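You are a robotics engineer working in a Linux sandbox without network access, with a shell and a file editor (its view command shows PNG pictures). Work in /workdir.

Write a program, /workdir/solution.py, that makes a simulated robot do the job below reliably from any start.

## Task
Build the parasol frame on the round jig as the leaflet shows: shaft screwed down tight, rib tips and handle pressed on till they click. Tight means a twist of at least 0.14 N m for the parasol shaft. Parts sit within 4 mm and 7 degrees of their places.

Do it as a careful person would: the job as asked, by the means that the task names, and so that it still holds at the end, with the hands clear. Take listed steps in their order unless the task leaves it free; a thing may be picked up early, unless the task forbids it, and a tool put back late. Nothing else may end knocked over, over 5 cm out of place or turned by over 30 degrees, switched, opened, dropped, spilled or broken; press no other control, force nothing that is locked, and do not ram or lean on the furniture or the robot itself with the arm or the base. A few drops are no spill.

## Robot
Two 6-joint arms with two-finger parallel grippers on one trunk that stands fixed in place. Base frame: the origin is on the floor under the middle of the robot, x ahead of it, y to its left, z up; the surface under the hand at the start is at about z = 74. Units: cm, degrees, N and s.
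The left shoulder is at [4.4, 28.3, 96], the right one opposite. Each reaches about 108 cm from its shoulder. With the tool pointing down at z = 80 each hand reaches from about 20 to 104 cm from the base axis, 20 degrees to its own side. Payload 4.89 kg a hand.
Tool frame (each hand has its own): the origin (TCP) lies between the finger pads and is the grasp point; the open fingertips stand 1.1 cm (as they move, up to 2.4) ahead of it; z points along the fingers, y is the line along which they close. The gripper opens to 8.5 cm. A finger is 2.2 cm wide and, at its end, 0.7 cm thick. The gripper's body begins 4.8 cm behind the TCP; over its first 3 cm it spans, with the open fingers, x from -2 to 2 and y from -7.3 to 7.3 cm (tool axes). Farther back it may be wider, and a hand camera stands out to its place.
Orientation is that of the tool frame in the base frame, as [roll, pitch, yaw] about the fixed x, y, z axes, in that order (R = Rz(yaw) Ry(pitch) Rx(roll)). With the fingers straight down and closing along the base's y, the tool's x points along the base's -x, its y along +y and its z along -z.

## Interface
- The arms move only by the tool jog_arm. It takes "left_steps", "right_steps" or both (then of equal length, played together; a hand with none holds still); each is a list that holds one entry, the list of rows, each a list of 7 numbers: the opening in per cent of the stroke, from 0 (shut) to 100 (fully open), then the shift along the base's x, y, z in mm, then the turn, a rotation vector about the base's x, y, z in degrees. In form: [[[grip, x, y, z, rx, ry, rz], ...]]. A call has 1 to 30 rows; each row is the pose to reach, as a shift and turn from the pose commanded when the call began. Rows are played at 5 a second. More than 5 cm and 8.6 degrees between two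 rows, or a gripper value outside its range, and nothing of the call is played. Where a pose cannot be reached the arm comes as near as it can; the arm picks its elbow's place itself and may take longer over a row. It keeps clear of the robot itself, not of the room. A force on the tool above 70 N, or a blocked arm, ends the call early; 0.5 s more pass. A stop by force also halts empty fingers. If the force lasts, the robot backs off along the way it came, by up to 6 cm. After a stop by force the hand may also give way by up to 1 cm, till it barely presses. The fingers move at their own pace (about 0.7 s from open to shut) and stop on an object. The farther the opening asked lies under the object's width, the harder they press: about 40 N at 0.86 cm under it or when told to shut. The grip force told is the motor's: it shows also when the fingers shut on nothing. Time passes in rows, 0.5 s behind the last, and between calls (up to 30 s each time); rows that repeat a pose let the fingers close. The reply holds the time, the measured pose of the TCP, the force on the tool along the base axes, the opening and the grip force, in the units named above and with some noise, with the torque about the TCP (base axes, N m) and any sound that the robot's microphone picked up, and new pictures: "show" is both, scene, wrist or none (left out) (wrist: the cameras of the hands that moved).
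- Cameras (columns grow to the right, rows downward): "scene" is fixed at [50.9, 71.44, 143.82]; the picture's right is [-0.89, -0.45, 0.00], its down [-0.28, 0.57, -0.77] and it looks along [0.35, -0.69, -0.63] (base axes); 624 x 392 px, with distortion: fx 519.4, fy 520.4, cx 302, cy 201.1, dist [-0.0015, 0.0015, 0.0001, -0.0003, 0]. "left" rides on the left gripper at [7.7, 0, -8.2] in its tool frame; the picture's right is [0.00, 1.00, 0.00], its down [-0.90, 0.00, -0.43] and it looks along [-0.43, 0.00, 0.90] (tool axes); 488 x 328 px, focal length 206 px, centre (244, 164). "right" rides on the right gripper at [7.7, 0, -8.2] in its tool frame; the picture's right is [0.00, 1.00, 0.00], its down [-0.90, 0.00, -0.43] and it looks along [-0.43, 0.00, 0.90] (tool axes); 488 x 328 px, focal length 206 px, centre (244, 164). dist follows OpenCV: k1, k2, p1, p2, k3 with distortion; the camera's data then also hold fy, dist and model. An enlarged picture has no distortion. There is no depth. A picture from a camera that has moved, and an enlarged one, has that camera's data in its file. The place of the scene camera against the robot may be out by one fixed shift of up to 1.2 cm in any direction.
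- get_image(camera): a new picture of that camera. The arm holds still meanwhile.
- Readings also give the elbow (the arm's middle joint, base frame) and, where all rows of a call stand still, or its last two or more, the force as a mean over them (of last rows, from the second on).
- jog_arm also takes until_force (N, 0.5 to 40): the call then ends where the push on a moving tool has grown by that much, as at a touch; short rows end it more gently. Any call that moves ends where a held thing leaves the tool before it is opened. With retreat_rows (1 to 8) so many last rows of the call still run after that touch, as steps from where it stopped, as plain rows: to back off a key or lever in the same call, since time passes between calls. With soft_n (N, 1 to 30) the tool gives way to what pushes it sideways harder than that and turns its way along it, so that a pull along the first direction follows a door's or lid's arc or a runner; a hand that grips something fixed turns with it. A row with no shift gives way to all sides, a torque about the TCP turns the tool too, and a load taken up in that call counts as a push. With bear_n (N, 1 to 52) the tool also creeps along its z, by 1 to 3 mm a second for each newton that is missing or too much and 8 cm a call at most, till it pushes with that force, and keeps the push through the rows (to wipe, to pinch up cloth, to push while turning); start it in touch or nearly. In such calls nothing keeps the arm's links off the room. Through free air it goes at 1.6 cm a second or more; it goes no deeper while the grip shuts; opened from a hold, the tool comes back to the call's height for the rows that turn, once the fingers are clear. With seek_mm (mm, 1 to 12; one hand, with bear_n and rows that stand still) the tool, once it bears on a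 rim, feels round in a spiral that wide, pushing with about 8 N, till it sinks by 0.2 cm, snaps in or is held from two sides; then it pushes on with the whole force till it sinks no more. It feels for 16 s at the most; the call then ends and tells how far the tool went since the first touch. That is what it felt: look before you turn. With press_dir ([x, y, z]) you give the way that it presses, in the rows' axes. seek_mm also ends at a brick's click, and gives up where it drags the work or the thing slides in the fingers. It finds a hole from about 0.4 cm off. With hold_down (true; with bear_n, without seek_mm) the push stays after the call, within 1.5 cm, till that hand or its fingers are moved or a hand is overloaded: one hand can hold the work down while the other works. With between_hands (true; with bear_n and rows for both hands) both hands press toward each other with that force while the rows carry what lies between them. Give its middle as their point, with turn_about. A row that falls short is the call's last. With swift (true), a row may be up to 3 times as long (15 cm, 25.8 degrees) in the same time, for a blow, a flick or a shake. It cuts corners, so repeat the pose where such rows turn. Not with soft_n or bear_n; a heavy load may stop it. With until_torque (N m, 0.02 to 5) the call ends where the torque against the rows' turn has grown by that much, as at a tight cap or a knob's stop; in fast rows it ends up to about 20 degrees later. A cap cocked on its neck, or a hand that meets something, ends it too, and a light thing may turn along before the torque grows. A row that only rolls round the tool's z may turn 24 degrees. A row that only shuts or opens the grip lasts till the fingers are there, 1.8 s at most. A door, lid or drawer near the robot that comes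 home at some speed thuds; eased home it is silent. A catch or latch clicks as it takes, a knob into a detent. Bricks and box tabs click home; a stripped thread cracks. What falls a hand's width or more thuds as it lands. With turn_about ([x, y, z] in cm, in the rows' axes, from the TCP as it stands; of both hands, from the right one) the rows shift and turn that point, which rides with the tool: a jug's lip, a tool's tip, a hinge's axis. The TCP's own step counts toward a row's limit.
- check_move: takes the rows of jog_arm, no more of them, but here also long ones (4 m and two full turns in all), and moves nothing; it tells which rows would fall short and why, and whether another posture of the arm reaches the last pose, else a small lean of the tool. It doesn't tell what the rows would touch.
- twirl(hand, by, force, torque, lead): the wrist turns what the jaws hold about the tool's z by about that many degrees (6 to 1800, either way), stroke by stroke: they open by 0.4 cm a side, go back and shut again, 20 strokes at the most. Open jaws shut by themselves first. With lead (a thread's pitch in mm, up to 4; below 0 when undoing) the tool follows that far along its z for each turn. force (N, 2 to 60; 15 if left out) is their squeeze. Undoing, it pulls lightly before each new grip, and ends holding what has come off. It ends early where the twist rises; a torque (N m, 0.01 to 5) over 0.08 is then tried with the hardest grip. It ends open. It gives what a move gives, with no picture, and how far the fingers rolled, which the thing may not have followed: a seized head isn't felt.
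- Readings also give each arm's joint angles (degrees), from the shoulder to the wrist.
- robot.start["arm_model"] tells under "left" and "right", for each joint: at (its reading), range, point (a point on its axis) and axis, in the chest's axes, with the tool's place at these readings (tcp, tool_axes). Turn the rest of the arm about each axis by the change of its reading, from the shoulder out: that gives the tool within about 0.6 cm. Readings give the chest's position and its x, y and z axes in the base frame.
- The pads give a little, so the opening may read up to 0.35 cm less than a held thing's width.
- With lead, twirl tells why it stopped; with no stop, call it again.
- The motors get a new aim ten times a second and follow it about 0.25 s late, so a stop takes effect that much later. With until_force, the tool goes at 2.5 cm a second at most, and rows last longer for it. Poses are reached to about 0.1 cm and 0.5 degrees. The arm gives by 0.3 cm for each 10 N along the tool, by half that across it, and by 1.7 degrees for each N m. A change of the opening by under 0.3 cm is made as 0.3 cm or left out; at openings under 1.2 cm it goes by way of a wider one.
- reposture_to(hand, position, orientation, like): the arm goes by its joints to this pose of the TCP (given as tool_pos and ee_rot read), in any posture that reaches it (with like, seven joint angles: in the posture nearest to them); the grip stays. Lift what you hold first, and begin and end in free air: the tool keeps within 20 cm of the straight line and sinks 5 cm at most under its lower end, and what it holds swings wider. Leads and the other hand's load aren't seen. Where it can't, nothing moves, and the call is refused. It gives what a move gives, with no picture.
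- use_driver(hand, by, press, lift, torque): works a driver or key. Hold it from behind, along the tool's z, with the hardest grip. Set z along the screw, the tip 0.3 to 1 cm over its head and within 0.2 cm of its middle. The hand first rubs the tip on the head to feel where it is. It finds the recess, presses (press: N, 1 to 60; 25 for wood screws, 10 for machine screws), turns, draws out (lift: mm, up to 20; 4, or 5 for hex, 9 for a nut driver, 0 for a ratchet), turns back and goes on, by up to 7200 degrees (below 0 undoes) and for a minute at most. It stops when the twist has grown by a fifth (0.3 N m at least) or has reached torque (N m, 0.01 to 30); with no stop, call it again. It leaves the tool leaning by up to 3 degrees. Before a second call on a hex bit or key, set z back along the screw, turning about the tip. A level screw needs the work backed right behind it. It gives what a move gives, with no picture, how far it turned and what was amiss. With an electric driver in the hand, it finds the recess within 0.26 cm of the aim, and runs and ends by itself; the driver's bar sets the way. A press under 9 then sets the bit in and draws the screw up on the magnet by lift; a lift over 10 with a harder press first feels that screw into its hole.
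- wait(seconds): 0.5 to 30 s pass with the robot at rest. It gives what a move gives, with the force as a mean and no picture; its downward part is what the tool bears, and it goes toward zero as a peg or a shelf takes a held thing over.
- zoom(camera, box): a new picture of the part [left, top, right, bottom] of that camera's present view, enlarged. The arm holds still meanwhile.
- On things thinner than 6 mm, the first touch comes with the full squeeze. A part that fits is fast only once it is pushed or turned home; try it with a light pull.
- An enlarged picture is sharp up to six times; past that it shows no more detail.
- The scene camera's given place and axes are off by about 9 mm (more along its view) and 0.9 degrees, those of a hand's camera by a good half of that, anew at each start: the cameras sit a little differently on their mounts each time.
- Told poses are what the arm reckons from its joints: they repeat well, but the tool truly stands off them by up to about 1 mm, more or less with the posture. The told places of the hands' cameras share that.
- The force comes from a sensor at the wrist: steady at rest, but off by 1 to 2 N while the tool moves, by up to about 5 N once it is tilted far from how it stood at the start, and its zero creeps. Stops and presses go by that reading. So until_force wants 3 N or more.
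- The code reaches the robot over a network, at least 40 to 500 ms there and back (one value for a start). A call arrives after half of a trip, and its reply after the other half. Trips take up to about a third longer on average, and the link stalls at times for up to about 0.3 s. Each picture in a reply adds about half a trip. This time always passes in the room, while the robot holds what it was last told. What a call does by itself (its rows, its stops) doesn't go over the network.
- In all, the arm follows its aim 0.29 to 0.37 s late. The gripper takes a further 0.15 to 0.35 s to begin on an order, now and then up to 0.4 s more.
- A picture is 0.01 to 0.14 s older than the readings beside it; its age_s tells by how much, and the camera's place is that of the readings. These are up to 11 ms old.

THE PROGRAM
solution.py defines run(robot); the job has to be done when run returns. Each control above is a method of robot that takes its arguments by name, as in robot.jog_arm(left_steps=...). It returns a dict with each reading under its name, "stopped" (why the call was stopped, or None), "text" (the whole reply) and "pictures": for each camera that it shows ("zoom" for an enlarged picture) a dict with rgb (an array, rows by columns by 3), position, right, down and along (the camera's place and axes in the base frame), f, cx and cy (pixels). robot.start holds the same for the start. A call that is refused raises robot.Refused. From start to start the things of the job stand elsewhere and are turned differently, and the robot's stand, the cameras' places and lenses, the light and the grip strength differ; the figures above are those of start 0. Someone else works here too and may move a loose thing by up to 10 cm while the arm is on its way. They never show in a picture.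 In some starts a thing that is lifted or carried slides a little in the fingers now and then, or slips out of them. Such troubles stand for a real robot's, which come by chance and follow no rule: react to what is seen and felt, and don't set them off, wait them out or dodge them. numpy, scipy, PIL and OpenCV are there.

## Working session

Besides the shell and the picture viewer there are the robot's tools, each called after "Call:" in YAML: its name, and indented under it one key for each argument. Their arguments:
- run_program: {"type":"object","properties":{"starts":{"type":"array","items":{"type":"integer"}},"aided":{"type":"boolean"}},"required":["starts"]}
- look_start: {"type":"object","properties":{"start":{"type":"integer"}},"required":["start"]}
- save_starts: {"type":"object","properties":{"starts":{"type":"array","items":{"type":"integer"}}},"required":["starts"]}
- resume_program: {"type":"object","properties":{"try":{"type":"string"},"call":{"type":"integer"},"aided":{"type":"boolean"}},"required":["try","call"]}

Start 0 reads:
t: 0.0
left_tool_pos: [56.77, 22.71, 103.22]
left_ee_rot: [-180.0, 0.0, 180.0]
left_wrist_force: [0.0, 0.0, 0.0]
left_moment: [0.0, 0.0, 0.0]
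left_gripper_width: 8.51
left_grip_force: 0.2
left_joint angles: [6.5, 6.7, 0.0, 99.3, 105.9, 90.0, 6.6]
left_elbow: [10.8, 40.7, 138.21]
right_tool_pos: [59.79, -36.09, 101.63]
right_ee_rot: [-179.9, 0.1, 180.0]
right_wrist_force: [0.0, 0.0, 0.0]
right_moment: [0.0, 0.0, 0.0]
right_gripper_width: 8.51
right_grip_force: 0.1
right_joint angles: [-8.0, 7.0, 0.0, 101.4, 108.5, 90.1, -8.0]
right_elbow: [11.32, -41.99, 138.2]
chest position: [-0.01, -0.01, 96.01]
chest axes: [[1.0, 0.0, 0.0], [0.0, 1.0, 0.0], [0.0, 0.0, 1.0]]
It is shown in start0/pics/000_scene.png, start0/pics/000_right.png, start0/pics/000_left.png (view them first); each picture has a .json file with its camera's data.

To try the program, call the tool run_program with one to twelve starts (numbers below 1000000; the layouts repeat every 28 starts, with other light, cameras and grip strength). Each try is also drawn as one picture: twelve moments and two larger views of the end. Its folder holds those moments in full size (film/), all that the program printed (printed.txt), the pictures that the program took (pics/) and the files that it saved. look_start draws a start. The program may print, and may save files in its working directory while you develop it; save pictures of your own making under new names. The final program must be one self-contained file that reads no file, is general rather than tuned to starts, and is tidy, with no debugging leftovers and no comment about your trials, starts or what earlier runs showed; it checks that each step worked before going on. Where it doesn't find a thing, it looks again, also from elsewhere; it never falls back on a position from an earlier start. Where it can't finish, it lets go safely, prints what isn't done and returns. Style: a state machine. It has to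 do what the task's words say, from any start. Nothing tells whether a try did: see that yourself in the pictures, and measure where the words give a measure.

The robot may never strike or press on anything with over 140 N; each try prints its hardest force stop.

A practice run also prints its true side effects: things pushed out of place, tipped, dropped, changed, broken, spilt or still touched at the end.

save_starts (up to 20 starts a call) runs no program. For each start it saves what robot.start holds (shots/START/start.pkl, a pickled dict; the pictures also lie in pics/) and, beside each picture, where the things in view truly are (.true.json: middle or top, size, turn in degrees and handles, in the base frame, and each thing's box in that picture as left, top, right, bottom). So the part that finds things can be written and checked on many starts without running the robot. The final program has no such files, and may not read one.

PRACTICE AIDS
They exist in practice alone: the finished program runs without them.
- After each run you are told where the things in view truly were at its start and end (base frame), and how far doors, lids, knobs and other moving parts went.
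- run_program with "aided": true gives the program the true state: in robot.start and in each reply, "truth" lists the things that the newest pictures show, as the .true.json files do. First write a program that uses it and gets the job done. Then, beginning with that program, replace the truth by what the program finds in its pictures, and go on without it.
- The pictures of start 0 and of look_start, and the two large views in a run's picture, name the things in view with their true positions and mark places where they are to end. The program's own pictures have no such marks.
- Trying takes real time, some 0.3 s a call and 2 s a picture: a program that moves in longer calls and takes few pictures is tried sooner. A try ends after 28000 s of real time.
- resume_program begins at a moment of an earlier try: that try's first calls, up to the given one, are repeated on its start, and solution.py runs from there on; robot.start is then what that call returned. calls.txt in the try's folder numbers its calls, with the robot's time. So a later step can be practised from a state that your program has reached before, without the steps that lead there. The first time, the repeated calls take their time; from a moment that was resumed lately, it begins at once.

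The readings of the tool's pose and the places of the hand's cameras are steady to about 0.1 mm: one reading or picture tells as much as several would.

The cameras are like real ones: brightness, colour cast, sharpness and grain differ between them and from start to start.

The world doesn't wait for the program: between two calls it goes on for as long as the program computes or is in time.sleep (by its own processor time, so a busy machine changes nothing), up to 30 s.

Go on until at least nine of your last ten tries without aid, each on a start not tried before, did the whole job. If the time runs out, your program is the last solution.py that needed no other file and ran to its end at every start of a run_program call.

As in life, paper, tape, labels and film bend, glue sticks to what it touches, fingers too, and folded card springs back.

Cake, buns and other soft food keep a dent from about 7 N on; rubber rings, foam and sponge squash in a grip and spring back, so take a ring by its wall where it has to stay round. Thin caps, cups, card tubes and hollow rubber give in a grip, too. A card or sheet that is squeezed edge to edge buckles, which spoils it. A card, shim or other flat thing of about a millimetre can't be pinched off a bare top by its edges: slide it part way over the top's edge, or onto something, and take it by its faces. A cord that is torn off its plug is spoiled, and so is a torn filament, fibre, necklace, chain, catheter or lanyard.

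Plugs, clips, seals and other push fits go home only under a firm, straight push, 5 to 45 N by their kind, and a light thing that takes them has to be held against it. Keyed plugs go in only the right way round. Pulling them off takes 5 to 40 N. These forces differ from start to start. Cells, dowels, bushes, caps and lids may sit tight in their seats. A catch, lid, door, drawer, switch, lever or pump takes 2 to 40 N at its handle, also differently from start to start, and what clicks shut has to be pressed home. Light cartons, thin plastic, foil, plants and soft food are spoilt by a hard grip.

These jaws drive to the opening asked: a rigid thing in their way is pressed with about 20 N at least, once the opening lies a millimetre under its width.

```bash
cd /workdir; ls -laR . | head -50; cat start0/pics/*.json; nproc; python3 -c "import cv2, scipy, numpy; print(cv2.__version__, scipy.__version__, numpy.__version__)"
```

```text
.:
total 16
drwxr-xr-x  4 agent agent 4096 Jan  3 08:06 .
drwxr-xr-x 22 root  root  4096 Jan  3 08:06 ..
drwxr-xr-x  2 agent agent 4096 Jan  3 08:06 pics
drwxr-xr-x  3 agent agent 4096 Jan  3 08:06 start0

./pics:
total 8
drwxr-xr-x 2 agent agent 4096 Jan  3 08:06 .
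drwxr-xr-x 4 agent agent 4096 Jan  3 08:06 ..

./start0:
total 12
drwxr-xr-x 3 agent agent 4096 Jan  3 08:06 .
drwxr-xr-x 4 agent agent 4096 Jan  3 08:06 ..
drwxr-xr-x 2 agent agent 4096 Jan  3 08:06 pics

./start0/pics:
total 740
drwxr-xr-x 2 agent agent   4096 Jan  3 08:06 .
drwxr-xr-x 3 agent agent   4096 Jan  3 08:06 ..
-rw-r--r-- 1 agent agent    195 Jan  1  1970 000_left.json
-rw-r--r-- 1 agent agent 206949 Jan  1  1970 000_left.png
-rw-r--r-- 1 agent agent    194 Jan  1  1970 000_right.json
-rw-r--r-- 1 agent agent 230373 Jan  1  1970 000_right.png
-rw-r--r-- 1 agent agent    274 Jan  1  1970 000_scene.json
-rw-r--r-- 1 agent agent 293274 Jan  1  1970 000_scene.png
{"position": [49.14, 22.67, 111.42], "right": [-0.0015, 1.0, -0.0009], "down": [0.9024, 0.0017, 0.4307], "along": [0.4307, -0.0001, -0.9024], "f": 205.9, "cx": 244.0, "cy": 164.0, "age_s": 0.044}{"position": [52.05, -36.14, 109.77], "right": [-0.0012, 1.0, -0.0039], "down": [0.9019, 0.0028, 0.432], "along": [0.4321, -0.003, -0.9019], "f": 205.9, "cx": 244.0, "cy": 164.0, "age_s": 0.031}{"position": [50.9, 71.44, 143.82], "right": [-0.8948, -0.4466, 0.0], "down": [-0.2831, 0.5673, -0.7733], "along": [0.3453, -0.6919, -0.634], "f": 519.4, "cx": 302.0, "cy": 201.1, "fy": 520.4, "dist": [-0.0015, 0.0015, 0.0001, -0.0003, 0], "model": "radial", "age_s": 0.083}2
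4.12.0 1.16.1 2.3.5
```

View /workdir/start0/pics/000_scene.png

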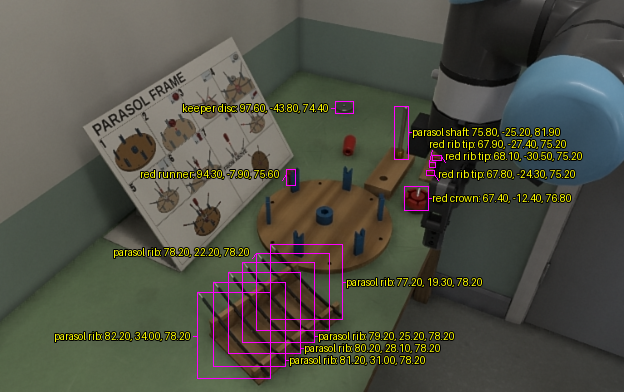

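View /workdir/start0/pics/000_right.png

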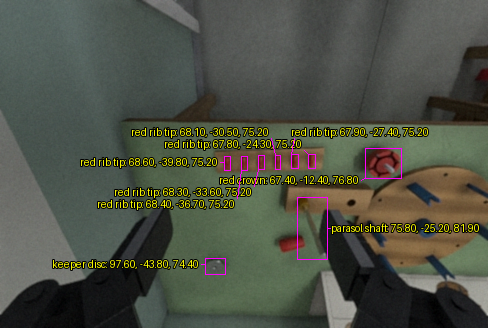

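View /workdir/start0/pics/000_left.png

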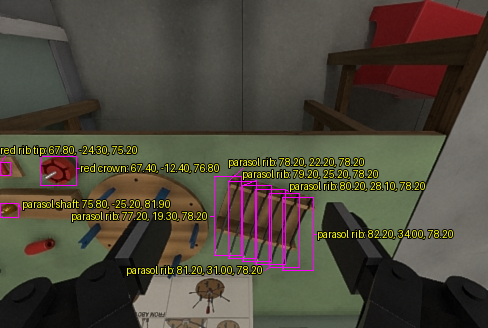

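Call:
save_starts:
  starts: [0,1,2,3,4,5,6,7,8,9,10,11,12,13]

```text
shots/0: start.pkl, pics/000_scene.true.json, pics/000_right.true.json, pics/000_left.true.json
shots/1: start.pkl, pics/000_scene.true.json, pics/000_right.true.json, pics/000_left.true.json
shots/2: start.pkl, pics/000_scene.true.json, pics/000_right.true.json, pics/000_left.true.json
shots/3: start.pkl, pics/000_scene.true.json, pics/000_right.true.json, pics/000_left.true.json
shots/4: start.pkl, pics/000_scene.true.json, pics/000_right.true.json, pics/000_left.true.json
shots/5: start.pkl, pics/000_scene.true.json, pics/000_right.true.json, pics/000_left.true.json
shots/6: start.pkl, pics/000_scene.true.json, pics/000_right.true.json, pics/000_left.true.json
shots/7: start.pkl, pics/000_scene.true.json, pics/000_right.true.json, pics/000_left.true.json
shots/8: start.pkl, pics/000_scene.true.json, pics/000_right.true.json, pics/000_left.true.json
shots/9: start.pkl, pics/000_scene.true.json, pics/000_right.true.json, pics/000_left.true.json
shots/10: start.pkl, pics/000_scene.true.json, pics/000_right.true.json, pics/000_left.true.json
shots/11: start.pkl, pics/000_scene.true.json, pics/000_right.true.json, pics/000_left.true.json
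shots/12: start.pkl, pics/000_scene.true.json, pics/000_right.true.json, pics/000_left.true.json
shots/13: start.pkl, pics/000_scene.true.json, pics/000_right.true.json, pics/000_left.true.json
```

```bash
cd /workdir; cat > solution.py <<'E'
import numpy as np, json
def run(robot):
    s=robot.start
    for k,v in s.items():
        if k!='pictures': print(k, v)
    for box in ([70,25,310,275],[90,100,190,190],[140,70,240,160],[190,40,290,130],[120,150,220,240],[170,120,270,210],[210,90,310,180],[150,180,250,270],[245,150,405,280],[180,230,350,385],[380,90,470,220],[310,85,380,165]):
        r=robot.zoom(camera='scene',box=box)
        print(r['text'])
E
```

```text
(no output)
```

Call:
run_program:
  starts: [0]
  aided: true

```text
start 0: the program ran to its end; ended at 1 s after 12 calls; force stops 0; side effects: none; picture: runs/002_start0/film.png
truly, at the start (base frame, cm): red crown middle [67.4, -12.4, 76.8], turned -132.0 degrees; parasol rib middle [82.2, 34.0, 78.2], turned -19.0 degrees; parasol rib middle [81.2, 31.0, 78.2], turned -19.0 degrees; parasol rib middle [80.2, 28.1, 78.2], turned -19.0 degrees; parasol rib middle [79.2, 25.2, 78.2], turned -19.0 degrees; parasol rib middle [78.2, 22.2, 78.2], turned -19.0 degrees; parasol rib middle [77.2, 19.3, 78.2], turned -19.0 degrees; keeper disc middle [97.6, -43.8, 74.4], turned -157.0 degrees; red runner middle [94.3, -7.9, 75.6], turned 33.0 degrees; red rib tip middle [67.8, -24.3, 75.2], turned -87.0 degrees; red rib tip middle [67.9, -27.4, 75.2], turned -87.0 degrees; red rib tip middle [68.1, -30.5, 75.2], turned -87.0 degrees; red rib tip middle [68.3, -33.6, 75.2], turned -87.0 degrees; red rib tip middle [68.4, -36.7, 75.2], turned -87.0 degrees; red rib tip middle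 [68.6, -39.8, 75.2], turned -87.0 degrees; parasol shaft middle [75.8, -25.2, 81.9], turned -91.0 degrees
truly, at the end (base frame, cm): red crown middle [67.4, -12.4, 76.8], turned -132.0 degrees; parasol rib middle [82.2, 34.0, 78.2], turned -19.0 degrees; parasol rib middle [81.2, 31.0, 78.2], turned -19.0 degrees; parasol rib middle [80.2, 28.1, 78.2], turned -19.0 degrees; parasol rib middle [79.2, 25.2, 78.2], turned -19.0 degrees; parasol rib middle [78.2, 22.2, 78.2], turned -19.0 degrees; parasol rib middle [77.2, 19.3, 78.2], turned -19.0 degrees; keeper disc middle [97.6, -43.8, 74.4], turned -157.0 degrees; red runner middle [94.3, -7.9, 75.6], turned 33.0 degrees; red rib tip middle [67.8, -24.3, 75.2], turned -87.0 degrees; red rib tip middle [67.9, -27.4, 75.2], turned -87.0 degrees; red rib tip middle [68.1, -30.5, 75.2], turned -87.0 degrees; red rib tip middle [68.3, -33.6, 75.2], turned -87.0 degrees; red rib tip middle [68.4, -36.7, 75.2], turned -87.0 degrees; red rib tip middle [68.6, -39.8, 75.2], turned -87.0 degrees; parasol shaft middle [75.8, -25.2, 81.9], turned -91.0 degrees
}, {'name': 'red rib tip', 'centre': [68.3, -33.6, 75.2], 'size': [1.0, 0.9, 2.6], 'yaw': -87.0, 'tilt': 90, 'foot_top_z': [74.8, 75.7]}, {'name': 'red rib tip', 'centre': [68.4, -36.7, 75.2], 'size': [1.0, 0.9, 2.6], 'yaw': -87.0, 'tilt': 90, 'foot_top_z': [74.8, 75.7]}, {'name': 'red rib tip', 'centre': [68.6, -39.8, 75.2], 'size': [1.0, 0.9, 2.6], 'yaw': -87.0, 'tilt': 90, 'foot_top_z': [74.8, 75.7]}, {'name': 'parasol shaft', 'centre': [75.8, -25.2, 81.9], 'size': [2.0, 2.0, 15.0], 'yaw': -91.0, 'tilt': 0, 'foot_top_z': [74.4, 89.4]}]
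arm_model {'left': {'at': [6.54, 6.67, 0.0, 99.28, 105.94, 90.04, 6.57], 'range': [[-170.0, 170.0], [-95.0, 112.0], [0.0, 0.0], [2.0, 164.0], [-66.0, 273.0], [-170.0, 170.0], [-175.0, 175.0]], 'point': [[6.0, 42.0, 0.0], [4.43, 28.29, 0.0], [4.43, 28.29, 0.0], [10.83, 40.74, 42.21], [48.27, 36.45, 31.44], [46.83, 23.83, 31.44], [56.76, 22.7, 21.44]], 'axis': [[0.0, 0.0, -1.0], [0.1139, 0.9935, 0.0], [0.0, 0.0, 0.0], [0.1139, 0.9935, 0.0], [-0.1139, -0.9935, 0.0], [0.9935, -0.1139, -0.0002], [0.0001, -0.0007, 1.0]], 'slides': [False, False, False, False, False, False, False], 'tcp': [56.76, 22.71, 7.23], 'tool_axes': [[-1.0, -0.0005, 0.0001], [-0.0005, 1.0, 0.0007], [-0.0001, 0.0007, -1.0]]}, 'right': {'at': [-8.02, 7.04, 0.0, 101.36, 108.5, 90.12, -8.05], 'range': [[-170.0, 170.0], [-95.0, 112.0], [0.0, 0.0], [2.0, 164.0], [-66.0, 273.0], [-170.0, 170.0], [-175.0, 175.0]], 'point': [[6.0, -42.0, 0.0], [7.93, -28.34, 0.0], [7.93, -28.34, 0.0], [11.26, -42.03, 42.18], [48.09, -47.22, 29.81], [49.86, -34.65, 29.81], [59.78, -36.07, 19.82]], 'axis': [[0.0, 0.0, 1.0], [0.1395, 0.9902, 0.0], [0.0, 0.0, 0.0], [0.1395, 0.9902, 0.0], [-0.1395, -0.9902, 0.0], [-0.9902, 0.1395, -0.0017], [0.0014, -0.0023, -1.0]], 'slides': [False, False, False, False, False, False, False], 'tcp': [59.8, -36.1, 5.62], 'tool_axes': [[-1.0, -0.0005, -0.0014], [-0.0005, 1.0, -0.0023], [0.0014, -0.0023, -1.0]]}}
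1.56 times; it has an f, cx and cy of its own
4.32 times; it has an f, cx and cy of its own
4.32 times; it has an f, cx and cy of its own
4.32 times; it has an f, cx and cy of its own
4.32 times; it has an f, cx and cy of its own
4.32 times; it has an f, cx and cy of its own
4.32 times; it has an f, cx and cy of its own
4.32 times; it has an f, cx and cy of its own
2.99 times; it has an f, cx and cy of its own
2.51 times; it has an f, cx and cy of its own
2.99 times; it has an f, cx and cy of its own
4.86 times; it has an f, cx and cy of its own
```

```bash
cd /workdir; ls runs/002_start0 runs/002_start0/pics; head -c 5000 runs/002_start0/printed.txt; echo; python3 -c "
import json
for c in ['scene','left','right']:
    print(c)
    d=json.load(open('shots/0/pics/000_%s.true.json'%c))
    for t in (d if isinstance(d,list) else d.items()): print(t)
"
```

```text
runs/002_start0:
calls.txt
film
film.png
pics
printed.txt
solution.py

runs/002_start0/pics:
000_left.json
000_left.png
000_right.json
000_right.png
000_scene.json
000_scene.png
001_zoom.json
001_zoom.png
002_zoom.json
002_zoom.png
003_zoom.json
003_zoom.png
004_zoom.json
004_zoom.png
005_zoom.json
005_zoom.png
006_zoom.json
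006_zoom.png
007_zoom.json
007_zoom.png
008_zoom.json
008_zoom.png
009_zoom.json
009_zoom.png
010_zoom.json
010_zoom.png
011_zoom.json
011_zoom.png
012_zoom.json
012_zoom.png
stopped None
text t: 0.0
left_tool_pos: [56.77, 22.71, 103.22]
left_ee_rot: [-180.0, 0.0, 180.0]
left_wrist_force: [0.0, 0.0, 0.0]
left_moment: [0.0, 0.0, 0.0]
left_gripper_width: 8.51
left_grip_force: 0.2
left_joint angles: [6.5, 6.7, 0.0, 99.3, 105.9, 90.0, 6.6]
left_elbow: [10.8, 40.7, 138.21]
right_tool_pos: [59.79, -36.09, 101.63]
right_ee_rot: [-179.9, 0.1, 180.0]
right_wrist_force: [0.0, 0.0, 0.0]
right_moment: [0.0, 0.0, 0.0]
right_gripper_width: 8.51
right_grip_force: 0.1
right_joint angles: [-8.0, 7.0, 0.0, 101.4, 108.5, 90.1, -8.0]
right_elbow: [11.32, -41.99, 138.2]
chest position: [-0.01, -0.01, 96.01]
chest axes: [[1.0, 0.0, 0.0], [0.0, 1.0, 0.0], [0.0, 0.0, 1.0]]
t 0.0
left_tool_pos [56.77, 22.71, 103.22]
left_ee_rot [-180.0, 0.0, 180.0]
left_wrist_force [0.0, 0.0, 0.0]
left_moment [0.0, 0.0, 0.0]
left_gripper_width 8.51
left_grip_force 0.2
left_joint angles [6.5, 6.7, 0.0, 99.3, 105.9, 90.0, 6.6]
left_elbow [10.8, 40.7, 138.21]
right_tool_pos [59.79, -36.09, 101.63]
right_ee_rot [-179.9, 0.1, 180.0]
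right_wrist_force [0.0, 0.0, 0.0]
right_moment [0.0, 0.0, 0.0]
right_gripper_width 8.51
right_grip_force 0.1
right_joint angles [-8.0, 7.0, 0.0, 101.4, 108.5, 90.1, -8.0]
right_elbow [11.32, -41.99, 138.2]
chest position [-0.01, -0.01, 96.01]
chest axes [[1.0, 0.0, 0.0], [0.0, 1.0, 0.0], [0.0, 0.0, 1.0]]
truth [{'name': 'red crown', 'centre': [67.4, -12.4, 76.8], 'size': [5.2, 5.2, 5.6], 'yaw': -132.0, 'tilt': 0, 'foot_top_z': [74.0, 79.6]}, {'name': 'parasol rib', 'centre': [82.2, 34.0, 78.2], 'size': [3.1, 0.4, 17.6], 'yaw': -19.0, 'tilt': 68, 'foot_top_z': [73.5, 82.9]}, {'name': 'parasol rib', 'centre': [81.2, 31.0, 78.2], 'size': [3.1, 0.4, 17.6], 'yaw': -19.0, 'tilt': 68, 'foot_top_z': [73.5, 82.9]}, {'name': 'parasol rib', 'centre': [80.2, 28.1, 78.2], 'size': [3.1, 0.4, 17.6], 'yaw': -19.0, 'tilt': 68, 'foot_top_z': [73.5, 82.9]}, {'name': 'parasol rib', 'centre': [79.2, 25.2, 78.2], 'size': [3.1, 0.4, 17.6], 'yaw': -19.0, 'tilt': 68, 'foot_top_z': [73.5, 82.9]}, {'name': 'parasol rib', 'centre': [78.2, 22.2, 78.2], 'size': [3.1, 0.4, 17.6], 'yaw': -19.0, 'tilt': 68, 'foot_top_z': [73.5, 82.9]}, {'name': 'parasol rib', 'centre': [77.2, 19.3, 78.2], 'size': [3.1, 0.4, 17.6], 'yaw': -19.0, 'tilt': 68, 'foot_top_z': [73.5, 82.9]}, {'name': 'keeper disc', 'centre': [97.6, -43.8, 74.4], 'size': [4.8, 4.8, 0.9], 'yaw': -157.0, 'tilt': 0, 'foot_top_z': [74.0, 74.9]}, {'name': 'red runner', 'centre': [94.3, -7.9, 75.6], 'size': [2.4, 2.4, 3.2], 'yaw': 33.0, 'tilt': 0, 'foot_top_z': [74.0, 77.2]}, {'name': 'red rib tip', 'centre': [67.8, -24.3, 75.2], 'size': [1.0, 0.9, 2.6], 'yaw': -87.0, 'tilt': 90, 'foot_top_z': [74.8, 75.7]}, {'name': 'red rib tip', 'centre': [67.9, -27.4, 75.2], 'size': [1.0, 0.9, 2.6], 'yaw': -87.0, 'tilt': 90, 'foot_top_z': [74.8, 75.7]}, {'name':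 'red rib tip', 'centre': [68.1, -30.5, 75.2], 'size': [1.0, 0.9, 2.6], 'yaw': -87.0, 'tilt': 90, 'foot_top_z': [74.8, 75.7]}, {'name': 'red rib tip', 'centre': [68.3, -33.6, 75.2], 'size': [1.0, 0.9, 2.6], 'yaw': -87.0, 'tilt': 90, 'foot_top_z': [74.8, 75.7]}, {'name': 'red rib tip', 'centre': [68.4, -36.7, 75.2], 'size': [1.0, 0.9, 2.6], 'yaw': -87.0, 'tilt': 90, 'foot_top_z': [74.8, 75.7]}, {'name': 'red rib tip', 'centre': [68.6, -39.8, 75.2], 'size': [1.0, 0.9, 2.6], 'yaw': -87.0, 'tilt': 90, 'foot_top_z': [74.8, 75.7]}, {'name': 'parasol shaft', 'centre': [75.8, -25.2, 81.9], 'size': [2.0, 2.0, 15.0], 'yaw': -91.0, 'tilt': 0, 'foot_top_z': [74.4, 89.4]}]
arm_model {'left': {'at': [6.54, 6.67, 0.0, 99.28, 105.94, 90.04, 6.57], 'range': [[-170.0, 170.0], [-95.0, 112.0], [0.0, 0.0], [2.0, 164.0], [-66.0, 273.0], [-170.0, 170.0], [-175.0, 175.0]], 'point': [[6.0, 42.0, 0.0], [4.43, 28.29, 0.0], [4.43, 28.29, 0.0], [10.83, 40.74, 42.21], [48.27, 36.45, 31.44], [46.83, 23.83, 31.44], [56.76, 22.7, 21.44]], 'axis': [[0.0, 0.0, -1.0], [0.1139, 0.9935, 0.0], [0.0, 0.0, 0.0], [0.1139, 0.9935, 0.0], [-0.1139, -0.9935, 0.0], [0.9935, -0.1139, -0.0002], [0.0001, -0.0007, 1.0]], 'slides': [False, False, False, False, False, False, False], 'tcp': [56.76, 22.71, 7.23], 'tool_axes': [[-1.0, -0.0005, 0.0001], [-0.0005, 1.0, 0.0007], [-0.0001, 0.0007, -1.0]]}, 'right': {'at': [-8.02, 7.04, 0.0, 101.36, 108.5, 90.12, -8.05], 'range': [[-170.0, 170.0], [-95.0, 112.0], [0.0, 0.0], [2.0, 164.0], [-66.0, 273.0], [-170.0, 170.0], [-175.0, 175.0]], 'point': [[6.0, -42.0, 0.0], [7.93, -28.34, 0.0], [7.93, -28.34, 0.0], [11.26, -42.03, 42.18], [48.09, -47.22, 29.81], [49.86, -34.65, 29.81], [59.78, -36.07, 19.82]], 'axis': [[0.0, 0.0, 1.0], [0.1395, 0.9902, 0.0], [0.0, 0.0, 0.0], [0.1395, 0.9902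, 0.0], [-0.1395, -0.9902, 0.0], [-0.9902, 0.1395, -0.0017], [0.0014, -0.0023, -1.0]], 'slides': [False, False, False, False, False, False, False], 'tcp': [59.8, -36.1, 5.62], 'tool_axes': [[-1.0, -0.0005, -0.0014], [-0.0005, 1.0, -0.0023], [0.0014, -0.0023, -1.0]]}}
1.56 times; it has an f, cx and cy of its own
4.32 times; it has an f, cx and cy of its own
4.32 
scene
('time_s', 0.0)
('things', [{'name': 'red crown', 'centre': [67.4, -12.4, 76.8], 'size': [5.2, 5.2, 5.6], 'yaw': -132.0, 'tilt': 0, 'foot_top_z': [74.0, 79.6], 'box': [404, 186, 428, 210]}, {'name': 'parasol rib', 'centre': [82.2, 34.0, 78.2], 'size': [3.1, 0.4, 17.6], 'yaw': -19.0, 'tilt': 68, 'foot_top_z': [73.5, 82.9], 'box': [197, 292, 270, 378]}, {'name': 'parasol rib', 'centre': [81.2, 31.0, 78.2], 'size': [3.1, 0.4, 17.6], 'yaw': -19.0, 'tilt': 68, 'foot_top_z': [73.5, 82.9], 'box': [213, 282, 285, 366]}, {'name': 'parasol rib', 'centre': [80.2, 28.1, 78.2], 'size': [3.1, 0.4, 17.6], 'yaw': -19.0, 'tilt': 68, 'foot_top_z': [73.5, 82.9], 'box': [228, 272, 300, 353]}, {'name': 'parasol rib', 'centre': [79.2, 25.2, 78.2], 'size': [3.1, 0.4, 17.6], 'yaw': -19.0, 'tilt': 68, 'foot_top_z': [73.5, 82.9], 'box': [242, 262, 314, 342]}, {'name': 'parasol rib', 'centre': [78.2, 22.2, 78.2], 'size': [3.1, 0.4, 17.6], 'yaw': -19.0, 'tilt': 68, 'foot_top_z': [73.5, 82.9], 'box': [256, 253, 329, 330]}, {'name': 'parasol rib', 'centre': [77.2, 19.3, 78.2], 'size': [3.1, 0.4, 17.6], 'yaw': -19.0, 'tilt': 68, 'foot_top_z': [73.5, 82.9], 'box': [270, 244, 342, 319]}, {'name': 'keeper disc', 'centre': [97.6, -43.8, 74.4], 'size': [4.8, 4.8, 0.9], 'yaw': -157.0, 'tilt': 0, 'foot_top_z': [74.0, 74.9], 'box': [335, 101, 353, 113]}, {'name': 'red runner', 'centre': [94.3, -7.9, 75.6], 'size': [2.4, 2.4, 3.2], 'yaw': 33.0,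 'tilt': 0, 'foot_top_z': [74.0, 77.2], 'box': [286, 169, 295, 185]}, {'name': 'red rib tip', 'centre': [67.8, -24.3, 75.2], 'size': [1.0, 0.9, 2.6], 'yaw': -87.0, 'tilt': 90, 'foot_top_z': [74.8, 75.7], 'box': [426, 170, 434, 175]}, {'name': 'red rib tip', 'centre': [67.9, -27.4, 75.2], 'size': [1.0, 0.9, 2.6], 'yaw': -87.0, 'tilt': 90, 'foot_top_z': [74.8, 75.7], 'box': [429, 162, 435, 167]}, {'name': 'red rib tip', 'centre': [68.1, -30.5, 75.2], 'size': [1.0, 0.9, 2.6], 'yaw': -87.0, 'tilt': 90, 'foot_top_z': [74.8, 75.7], 'box': [432, 155, 441, 160]}, {'name': 'red rib tip', 'centre': [68.3, -33.6, 75.2], 'size': [1.0, 0.9, 2.6], 'yaw': -87.0, 'tilt': 90, 'foot_top_z': [74.8, 75.7]}, {'name': 'red rib tip', 'centre': [68.4, -36.7, 75.2], 'size': [1.0, 0.9, 2.6], 'yaw': -87.0, 'tilt': 90, 'foot_top_z': [74.8, 75.7]}, {'name': 'red rib tip', 'centre': [68.6, -39.8, 75.2], 'size': [1.0, 0.9, 2.6], 'yaw': -87.0, 'tilt': 90, 'foot_top_z': [74.8, 75.7]}, {'name': 'parasol shaft', 'centre': [75.8, -25.2, 81.9], 'size': [2.0, 2.0, 15.0], 'yaw': -91.0, 'tilt': 0, 'foot_top_z': [74.4, 89.4], 'box': [394, 106, 408, 159]}])
left
('time_s', 0.0)
('things', [{'name': 'red crown', 'centre': [67.4, -12.4, 76.8], 'size': [5.2, 5.2, 5.6], 'yaw': -132.0, 'tilt': 0, 'foot_top_z': [74.0, 79.6], 'box': [40, 156, 76, 185]}, {'name': 'parasol rib', 'centre': [82.2, 34.0, 78.2], 'size': [3.1, 0.4, 17.6], 'yaw': -19.0, 'tilt': 68, 'foot_top_z': [73.5, 82.9], 'box': [282, 197, 313, 270]}, {'name': 'parasol rib', 'centre': [81.2, 31.0, 78.2], 'size': [3.1, 0.4, 17.6], 'yaw': -19.0, 'tilt': 68, 'foot_top_z': [73.5, 82.9], 'box': [269, 193, 299, 267]}, {'name': 'parasol rib', 'centre': [80.2, 28.1, 78.2], 'size': [3.1, 0.4, 17.6], 'yaw': -19.0, 'tilt': 68, 'foot_top_z': [73.5, 82.9], 'box': [255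, 189, 285, 264]}, {'name': 'parasol rib', 'centre': [79.2, 25.2, 78.2], 'size': [3.1, 0.4, 17.6], 'yaw': -19.0, 'tilt': 68, 'foot_top_z': [73.5, 82.9], 'box': [242, 185, 271, 261]}, {'name': 'parasol rib', 'centre': [78.2, 22.2, 78.2], 'size': [3.1, 0.4, 17.6], 'yaw': -19.0, 'tilt': 68, 'foot_top_z': [73.5, 82.9], 'box': [228, 181, 256, 258]}, {'name': 'parasol rib', 'centre': [77.2, 19.3, 78.2], 'size': [3.1, 0.4, 17.6], 'yaw': -19.0, 'tilt': 68, 'foot_top_z': [73.5, 82.9], 'box': [214, 176, 241, 255]}, {'name': 'keeper disc', 'centre': [97.6, -43.8, 74.4], 'size': [4.8, 4.8, 0.9], 'yaw': -157.0, 'tilt': 0, 'foot_top_z': [74.0, 74.9]}, {'name': 'red runner', 'centre': [94.3, -7.9, 75.6], 'size': [2.4, 2.4, 3.2], 'yaw': 33.0, 'tilt': 0, 'foot_top_z': [74.0, 77.2]}, {'name': 'red rib tip', 'centre': [67.8, -24.3, 75.2], 'size': [1.0, 0.9, 2.6], 'yaw': -87.0, 'tilt': 90, 'foot_top_z': [74.8, 75.7], 'box': [0, 162, 10, 175]}, {'name': 'red rib tip', 'centre': [67.9, -27.4, 75.2], 'size': [1.0, 0.9, 2.6], 'yaw': -87.0, 'tilt': 90, 'foot_top_z': [74.8, 75.7]}, {'name': 'red rib tip', 'centre': [68.1, -30.5, 75.2], 'size': [1.0, 0.9, 2.6], 'yaw': -87.0, 'tilt': 90, 'foot_top_z': [74.8, 75.7]}, {'name': 'red rib tip', 'centre': [68.3, -33.6, 75.2], 'size': [1.0, 0.9, 2.6], 'yaw': -87.0, 'tilt': 90, 'foot_top_z': [74.8, 75.7]}, {'name': 'red rib tip', 'centre': [68.4, -36.7, 75.2], 'size': [1.0, 0.9, 2.6], 'yaw': -87.0, 'tilt': 90, 'foot_top_z': [74.8, 75.7]}, {'name': 'red rib tip', 'centre': [68.6, -39.8, 75.2], 'size': [1.0, 0.9, 2.6], 'yaw': -87.0, 'tilt': 90, 'foot_top_z': [74.8, 75.7]}, {'name': 'parasol shaft', 'centre': [75.8, -25.2, 81.9], 'size': [2.0, 2.0, 15.0], 'yaw': -91.0, 'tilt': 0, 'foot_top_z': [74.4, 89.4], 'box': [0, 203, 18, 217]}])
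right
('time_s', 0.0)
('things', [{'name': 'red crown', 'centre': [67.4, -12.4, 76.8], 'size': [5.2, 5.2, 5.6], 'yaw': -132.0, 'tilt': 0, 'foot_top_z': [74.0, 79.6], 'box': [365, 148, 401, 178]}, {'name': 'parasol rib', 'centre': [82.2, 34.0, 78.2], 'size': [3.1, 0.4, 17.6], 'yaw': -19.0, 'tilt': 68, 'foot_top_z': [73.5, 82.9]}, {'name': 'parasol rib', 'centre': [81.2, 31.0, 78.2], 'size': [3.1, 0.4, 17.6], 'yaw': -19.0, 'tilt': 68, 'foot_top_z': [73.5, 82.9]}, {'name': 'parasol rib', 'centre': [80.2, 28.1, 78.2], 'size': [3.1, 0.4, 17.6], 'yaw': -19.0, 'tilt': 68, 'foot_top_z': [73.5, 82.9]}, {'name': 'parasol rib', 'centre': [79.2, 25.2, 78.2], 'size': [3.1, 0.4, 17.6], 'yaw': -19.0, 'tilt': 68, 'foot_top_z': [73.5, 82.9]}, {'name': 'parasol rib', 'centre': [78.2, 22.2, 78.2], 'size': [3.1, 0.4, 17.6], 'yaw': -19.0, 'tilt': 68, 'foot_top_z': [73.5, 82.9]}, {'name': 'parasol rib', 'centre': [77.2, 19.3, 78.2], 'size': [3.1, 0.4, 17.6], 'yaw': -19.0, 'tilt': 68, 'foot_top_z': [73.5, 82.9]}, {'name': 'keeper disc', 'centre': [97.6, -43.8, 74.4], 'size': [4.8, 4.8, 0.9], 'yaw': -157.0, 'tilt': 0, 'foot_top_z': [74.0, 74.9], 'box': [205, 258, 225, 274]}, {'name': 'red runner', 'centre': [94.3, -7.9, 75.6], 'size': [2.4, 2.4, 3.2], 'yaw': 33.0, 'tilt': 0, 'foot_top_z': [74.0, 77.2]}, {'name': 'red rib tip', 'centre': [67.8, -24.3, 75.2], 'size': [1.0, 0.9, 2.6], 'yaw': -87.0, 'tilt': 90, 'foot_top_z': [74.8, 75.7], 'box': [308, 154, 315, 168]}, {'name': 'red rib tip', 'centre': [67.9, -27.4, 75.2], 'size': [1.0, 0.9, 2.6], 'yaw': -87.0, 'tilt': 90, 'foot_top_z': [74.8, 75.7], 'box': [291, 154, 298, 168]}, {'name': 'red rib tip', 'centre': [68.1, -30.5, 75.2], 'size': [1.0, 0.9, 2.6], 'yaw': -87.0, 'tilt': 90, 'foot_top_z': [74.8, 75.7], 'box': [275, 155, 280, 169]}, {'name':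 'red rib tip', 'centre': [68.3, -33.6, 75.2], 'size': [1.0, 0.9, 2.6], 'yaw': -87.0, 'tilt': 90, 'foot_top_z': [74.8, 75.7], 'box': [258, 155, 264, 169]}, {'name': 'red rib tip', 'centre': [68.4, -36.7, 75.2], 'size': [1.0, 0.9, 2.6], 'yaw': -87.0, 'tilt': 90, 'foot_top_z': [74.8, 75.7], 'box': [241, 156, 247, 170]}, {'name': 'red rib tip', 'centre': [68.6, -39.8, 75.2], 'size': [1.0, 0.9, 2.6], 'yaw': -87.0, 'tilt': 90, 'foot_top_z': [74.8, 75.7], 'box': [224, 156, 230, 170]}, {'name': 'parasol shaft', 'centre': [75.8, -25.2, 81.9], 'size': [2.0, 2.0, 15.0], 'yaw': -91.0, 'tilt': 0, 'foot_top_z': [74.4, 89.4], 'box': [297, 197, 327, 259]}])
```

View /workdir/runs/002_start0/pics/001_zoom.png

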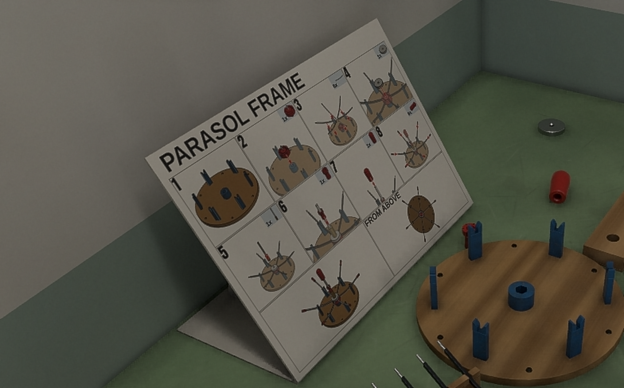

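```bash
cd /workdir; mkdir -p tools tmp; cat > tools/mont.py <<'E'
import sys, cv2, numpy as np
def mont(files, out, cols=3, scale=1.0, label=True):
    ims=[cv2.imread(f) if isinstance(f,str) else f for f in files]
    ims=[cv2.resize(i,None,fx=scale,fy=scale,interpolation=cv2.INTER_CUBIC if scale>1 else cv2.INTER_AREA) for i in ims]
    h=max(i.shape[0] for i in ims); w=max(i.shape[1] for i in ims)
    rows=(len(ims)+cols-1)//cols
    M=np.zeros((rows*h,cols*w,3),np.uint8)
    for k,i in enumerate(ims):
        r,c=divmod(k,cols)
        M[r*h:r*h+i.shape[0],c*w:c*w+i.shape[1]]=i
        if label and isinstance(files[k],str):
            p=files[k].split('/')
            cv2.putText(M,(p[-3] if len(p)>2 else '')+'/'+p[-1][:-4],(c*w+3,r*h+12),0,0.4,(0,255,255),1)
    cv2.imwrite(out,M)
if __name__=='__main__':
    mont(sys.argv[4:],sys.argv[1],int(sys.argv[2]),float(sys.argv[3]))
E
python3 tools/mont.py tmp/m.png 3 1.2 runs/002_start0/pics/00[2-8]_zoom.png;python3 tools/mont.py tmp/m2.png 2 1.4 runs/002_start0/pics/009_zoom.png runs/002_start0/pics/01?_zoom.png
```

```text
(no output)
```

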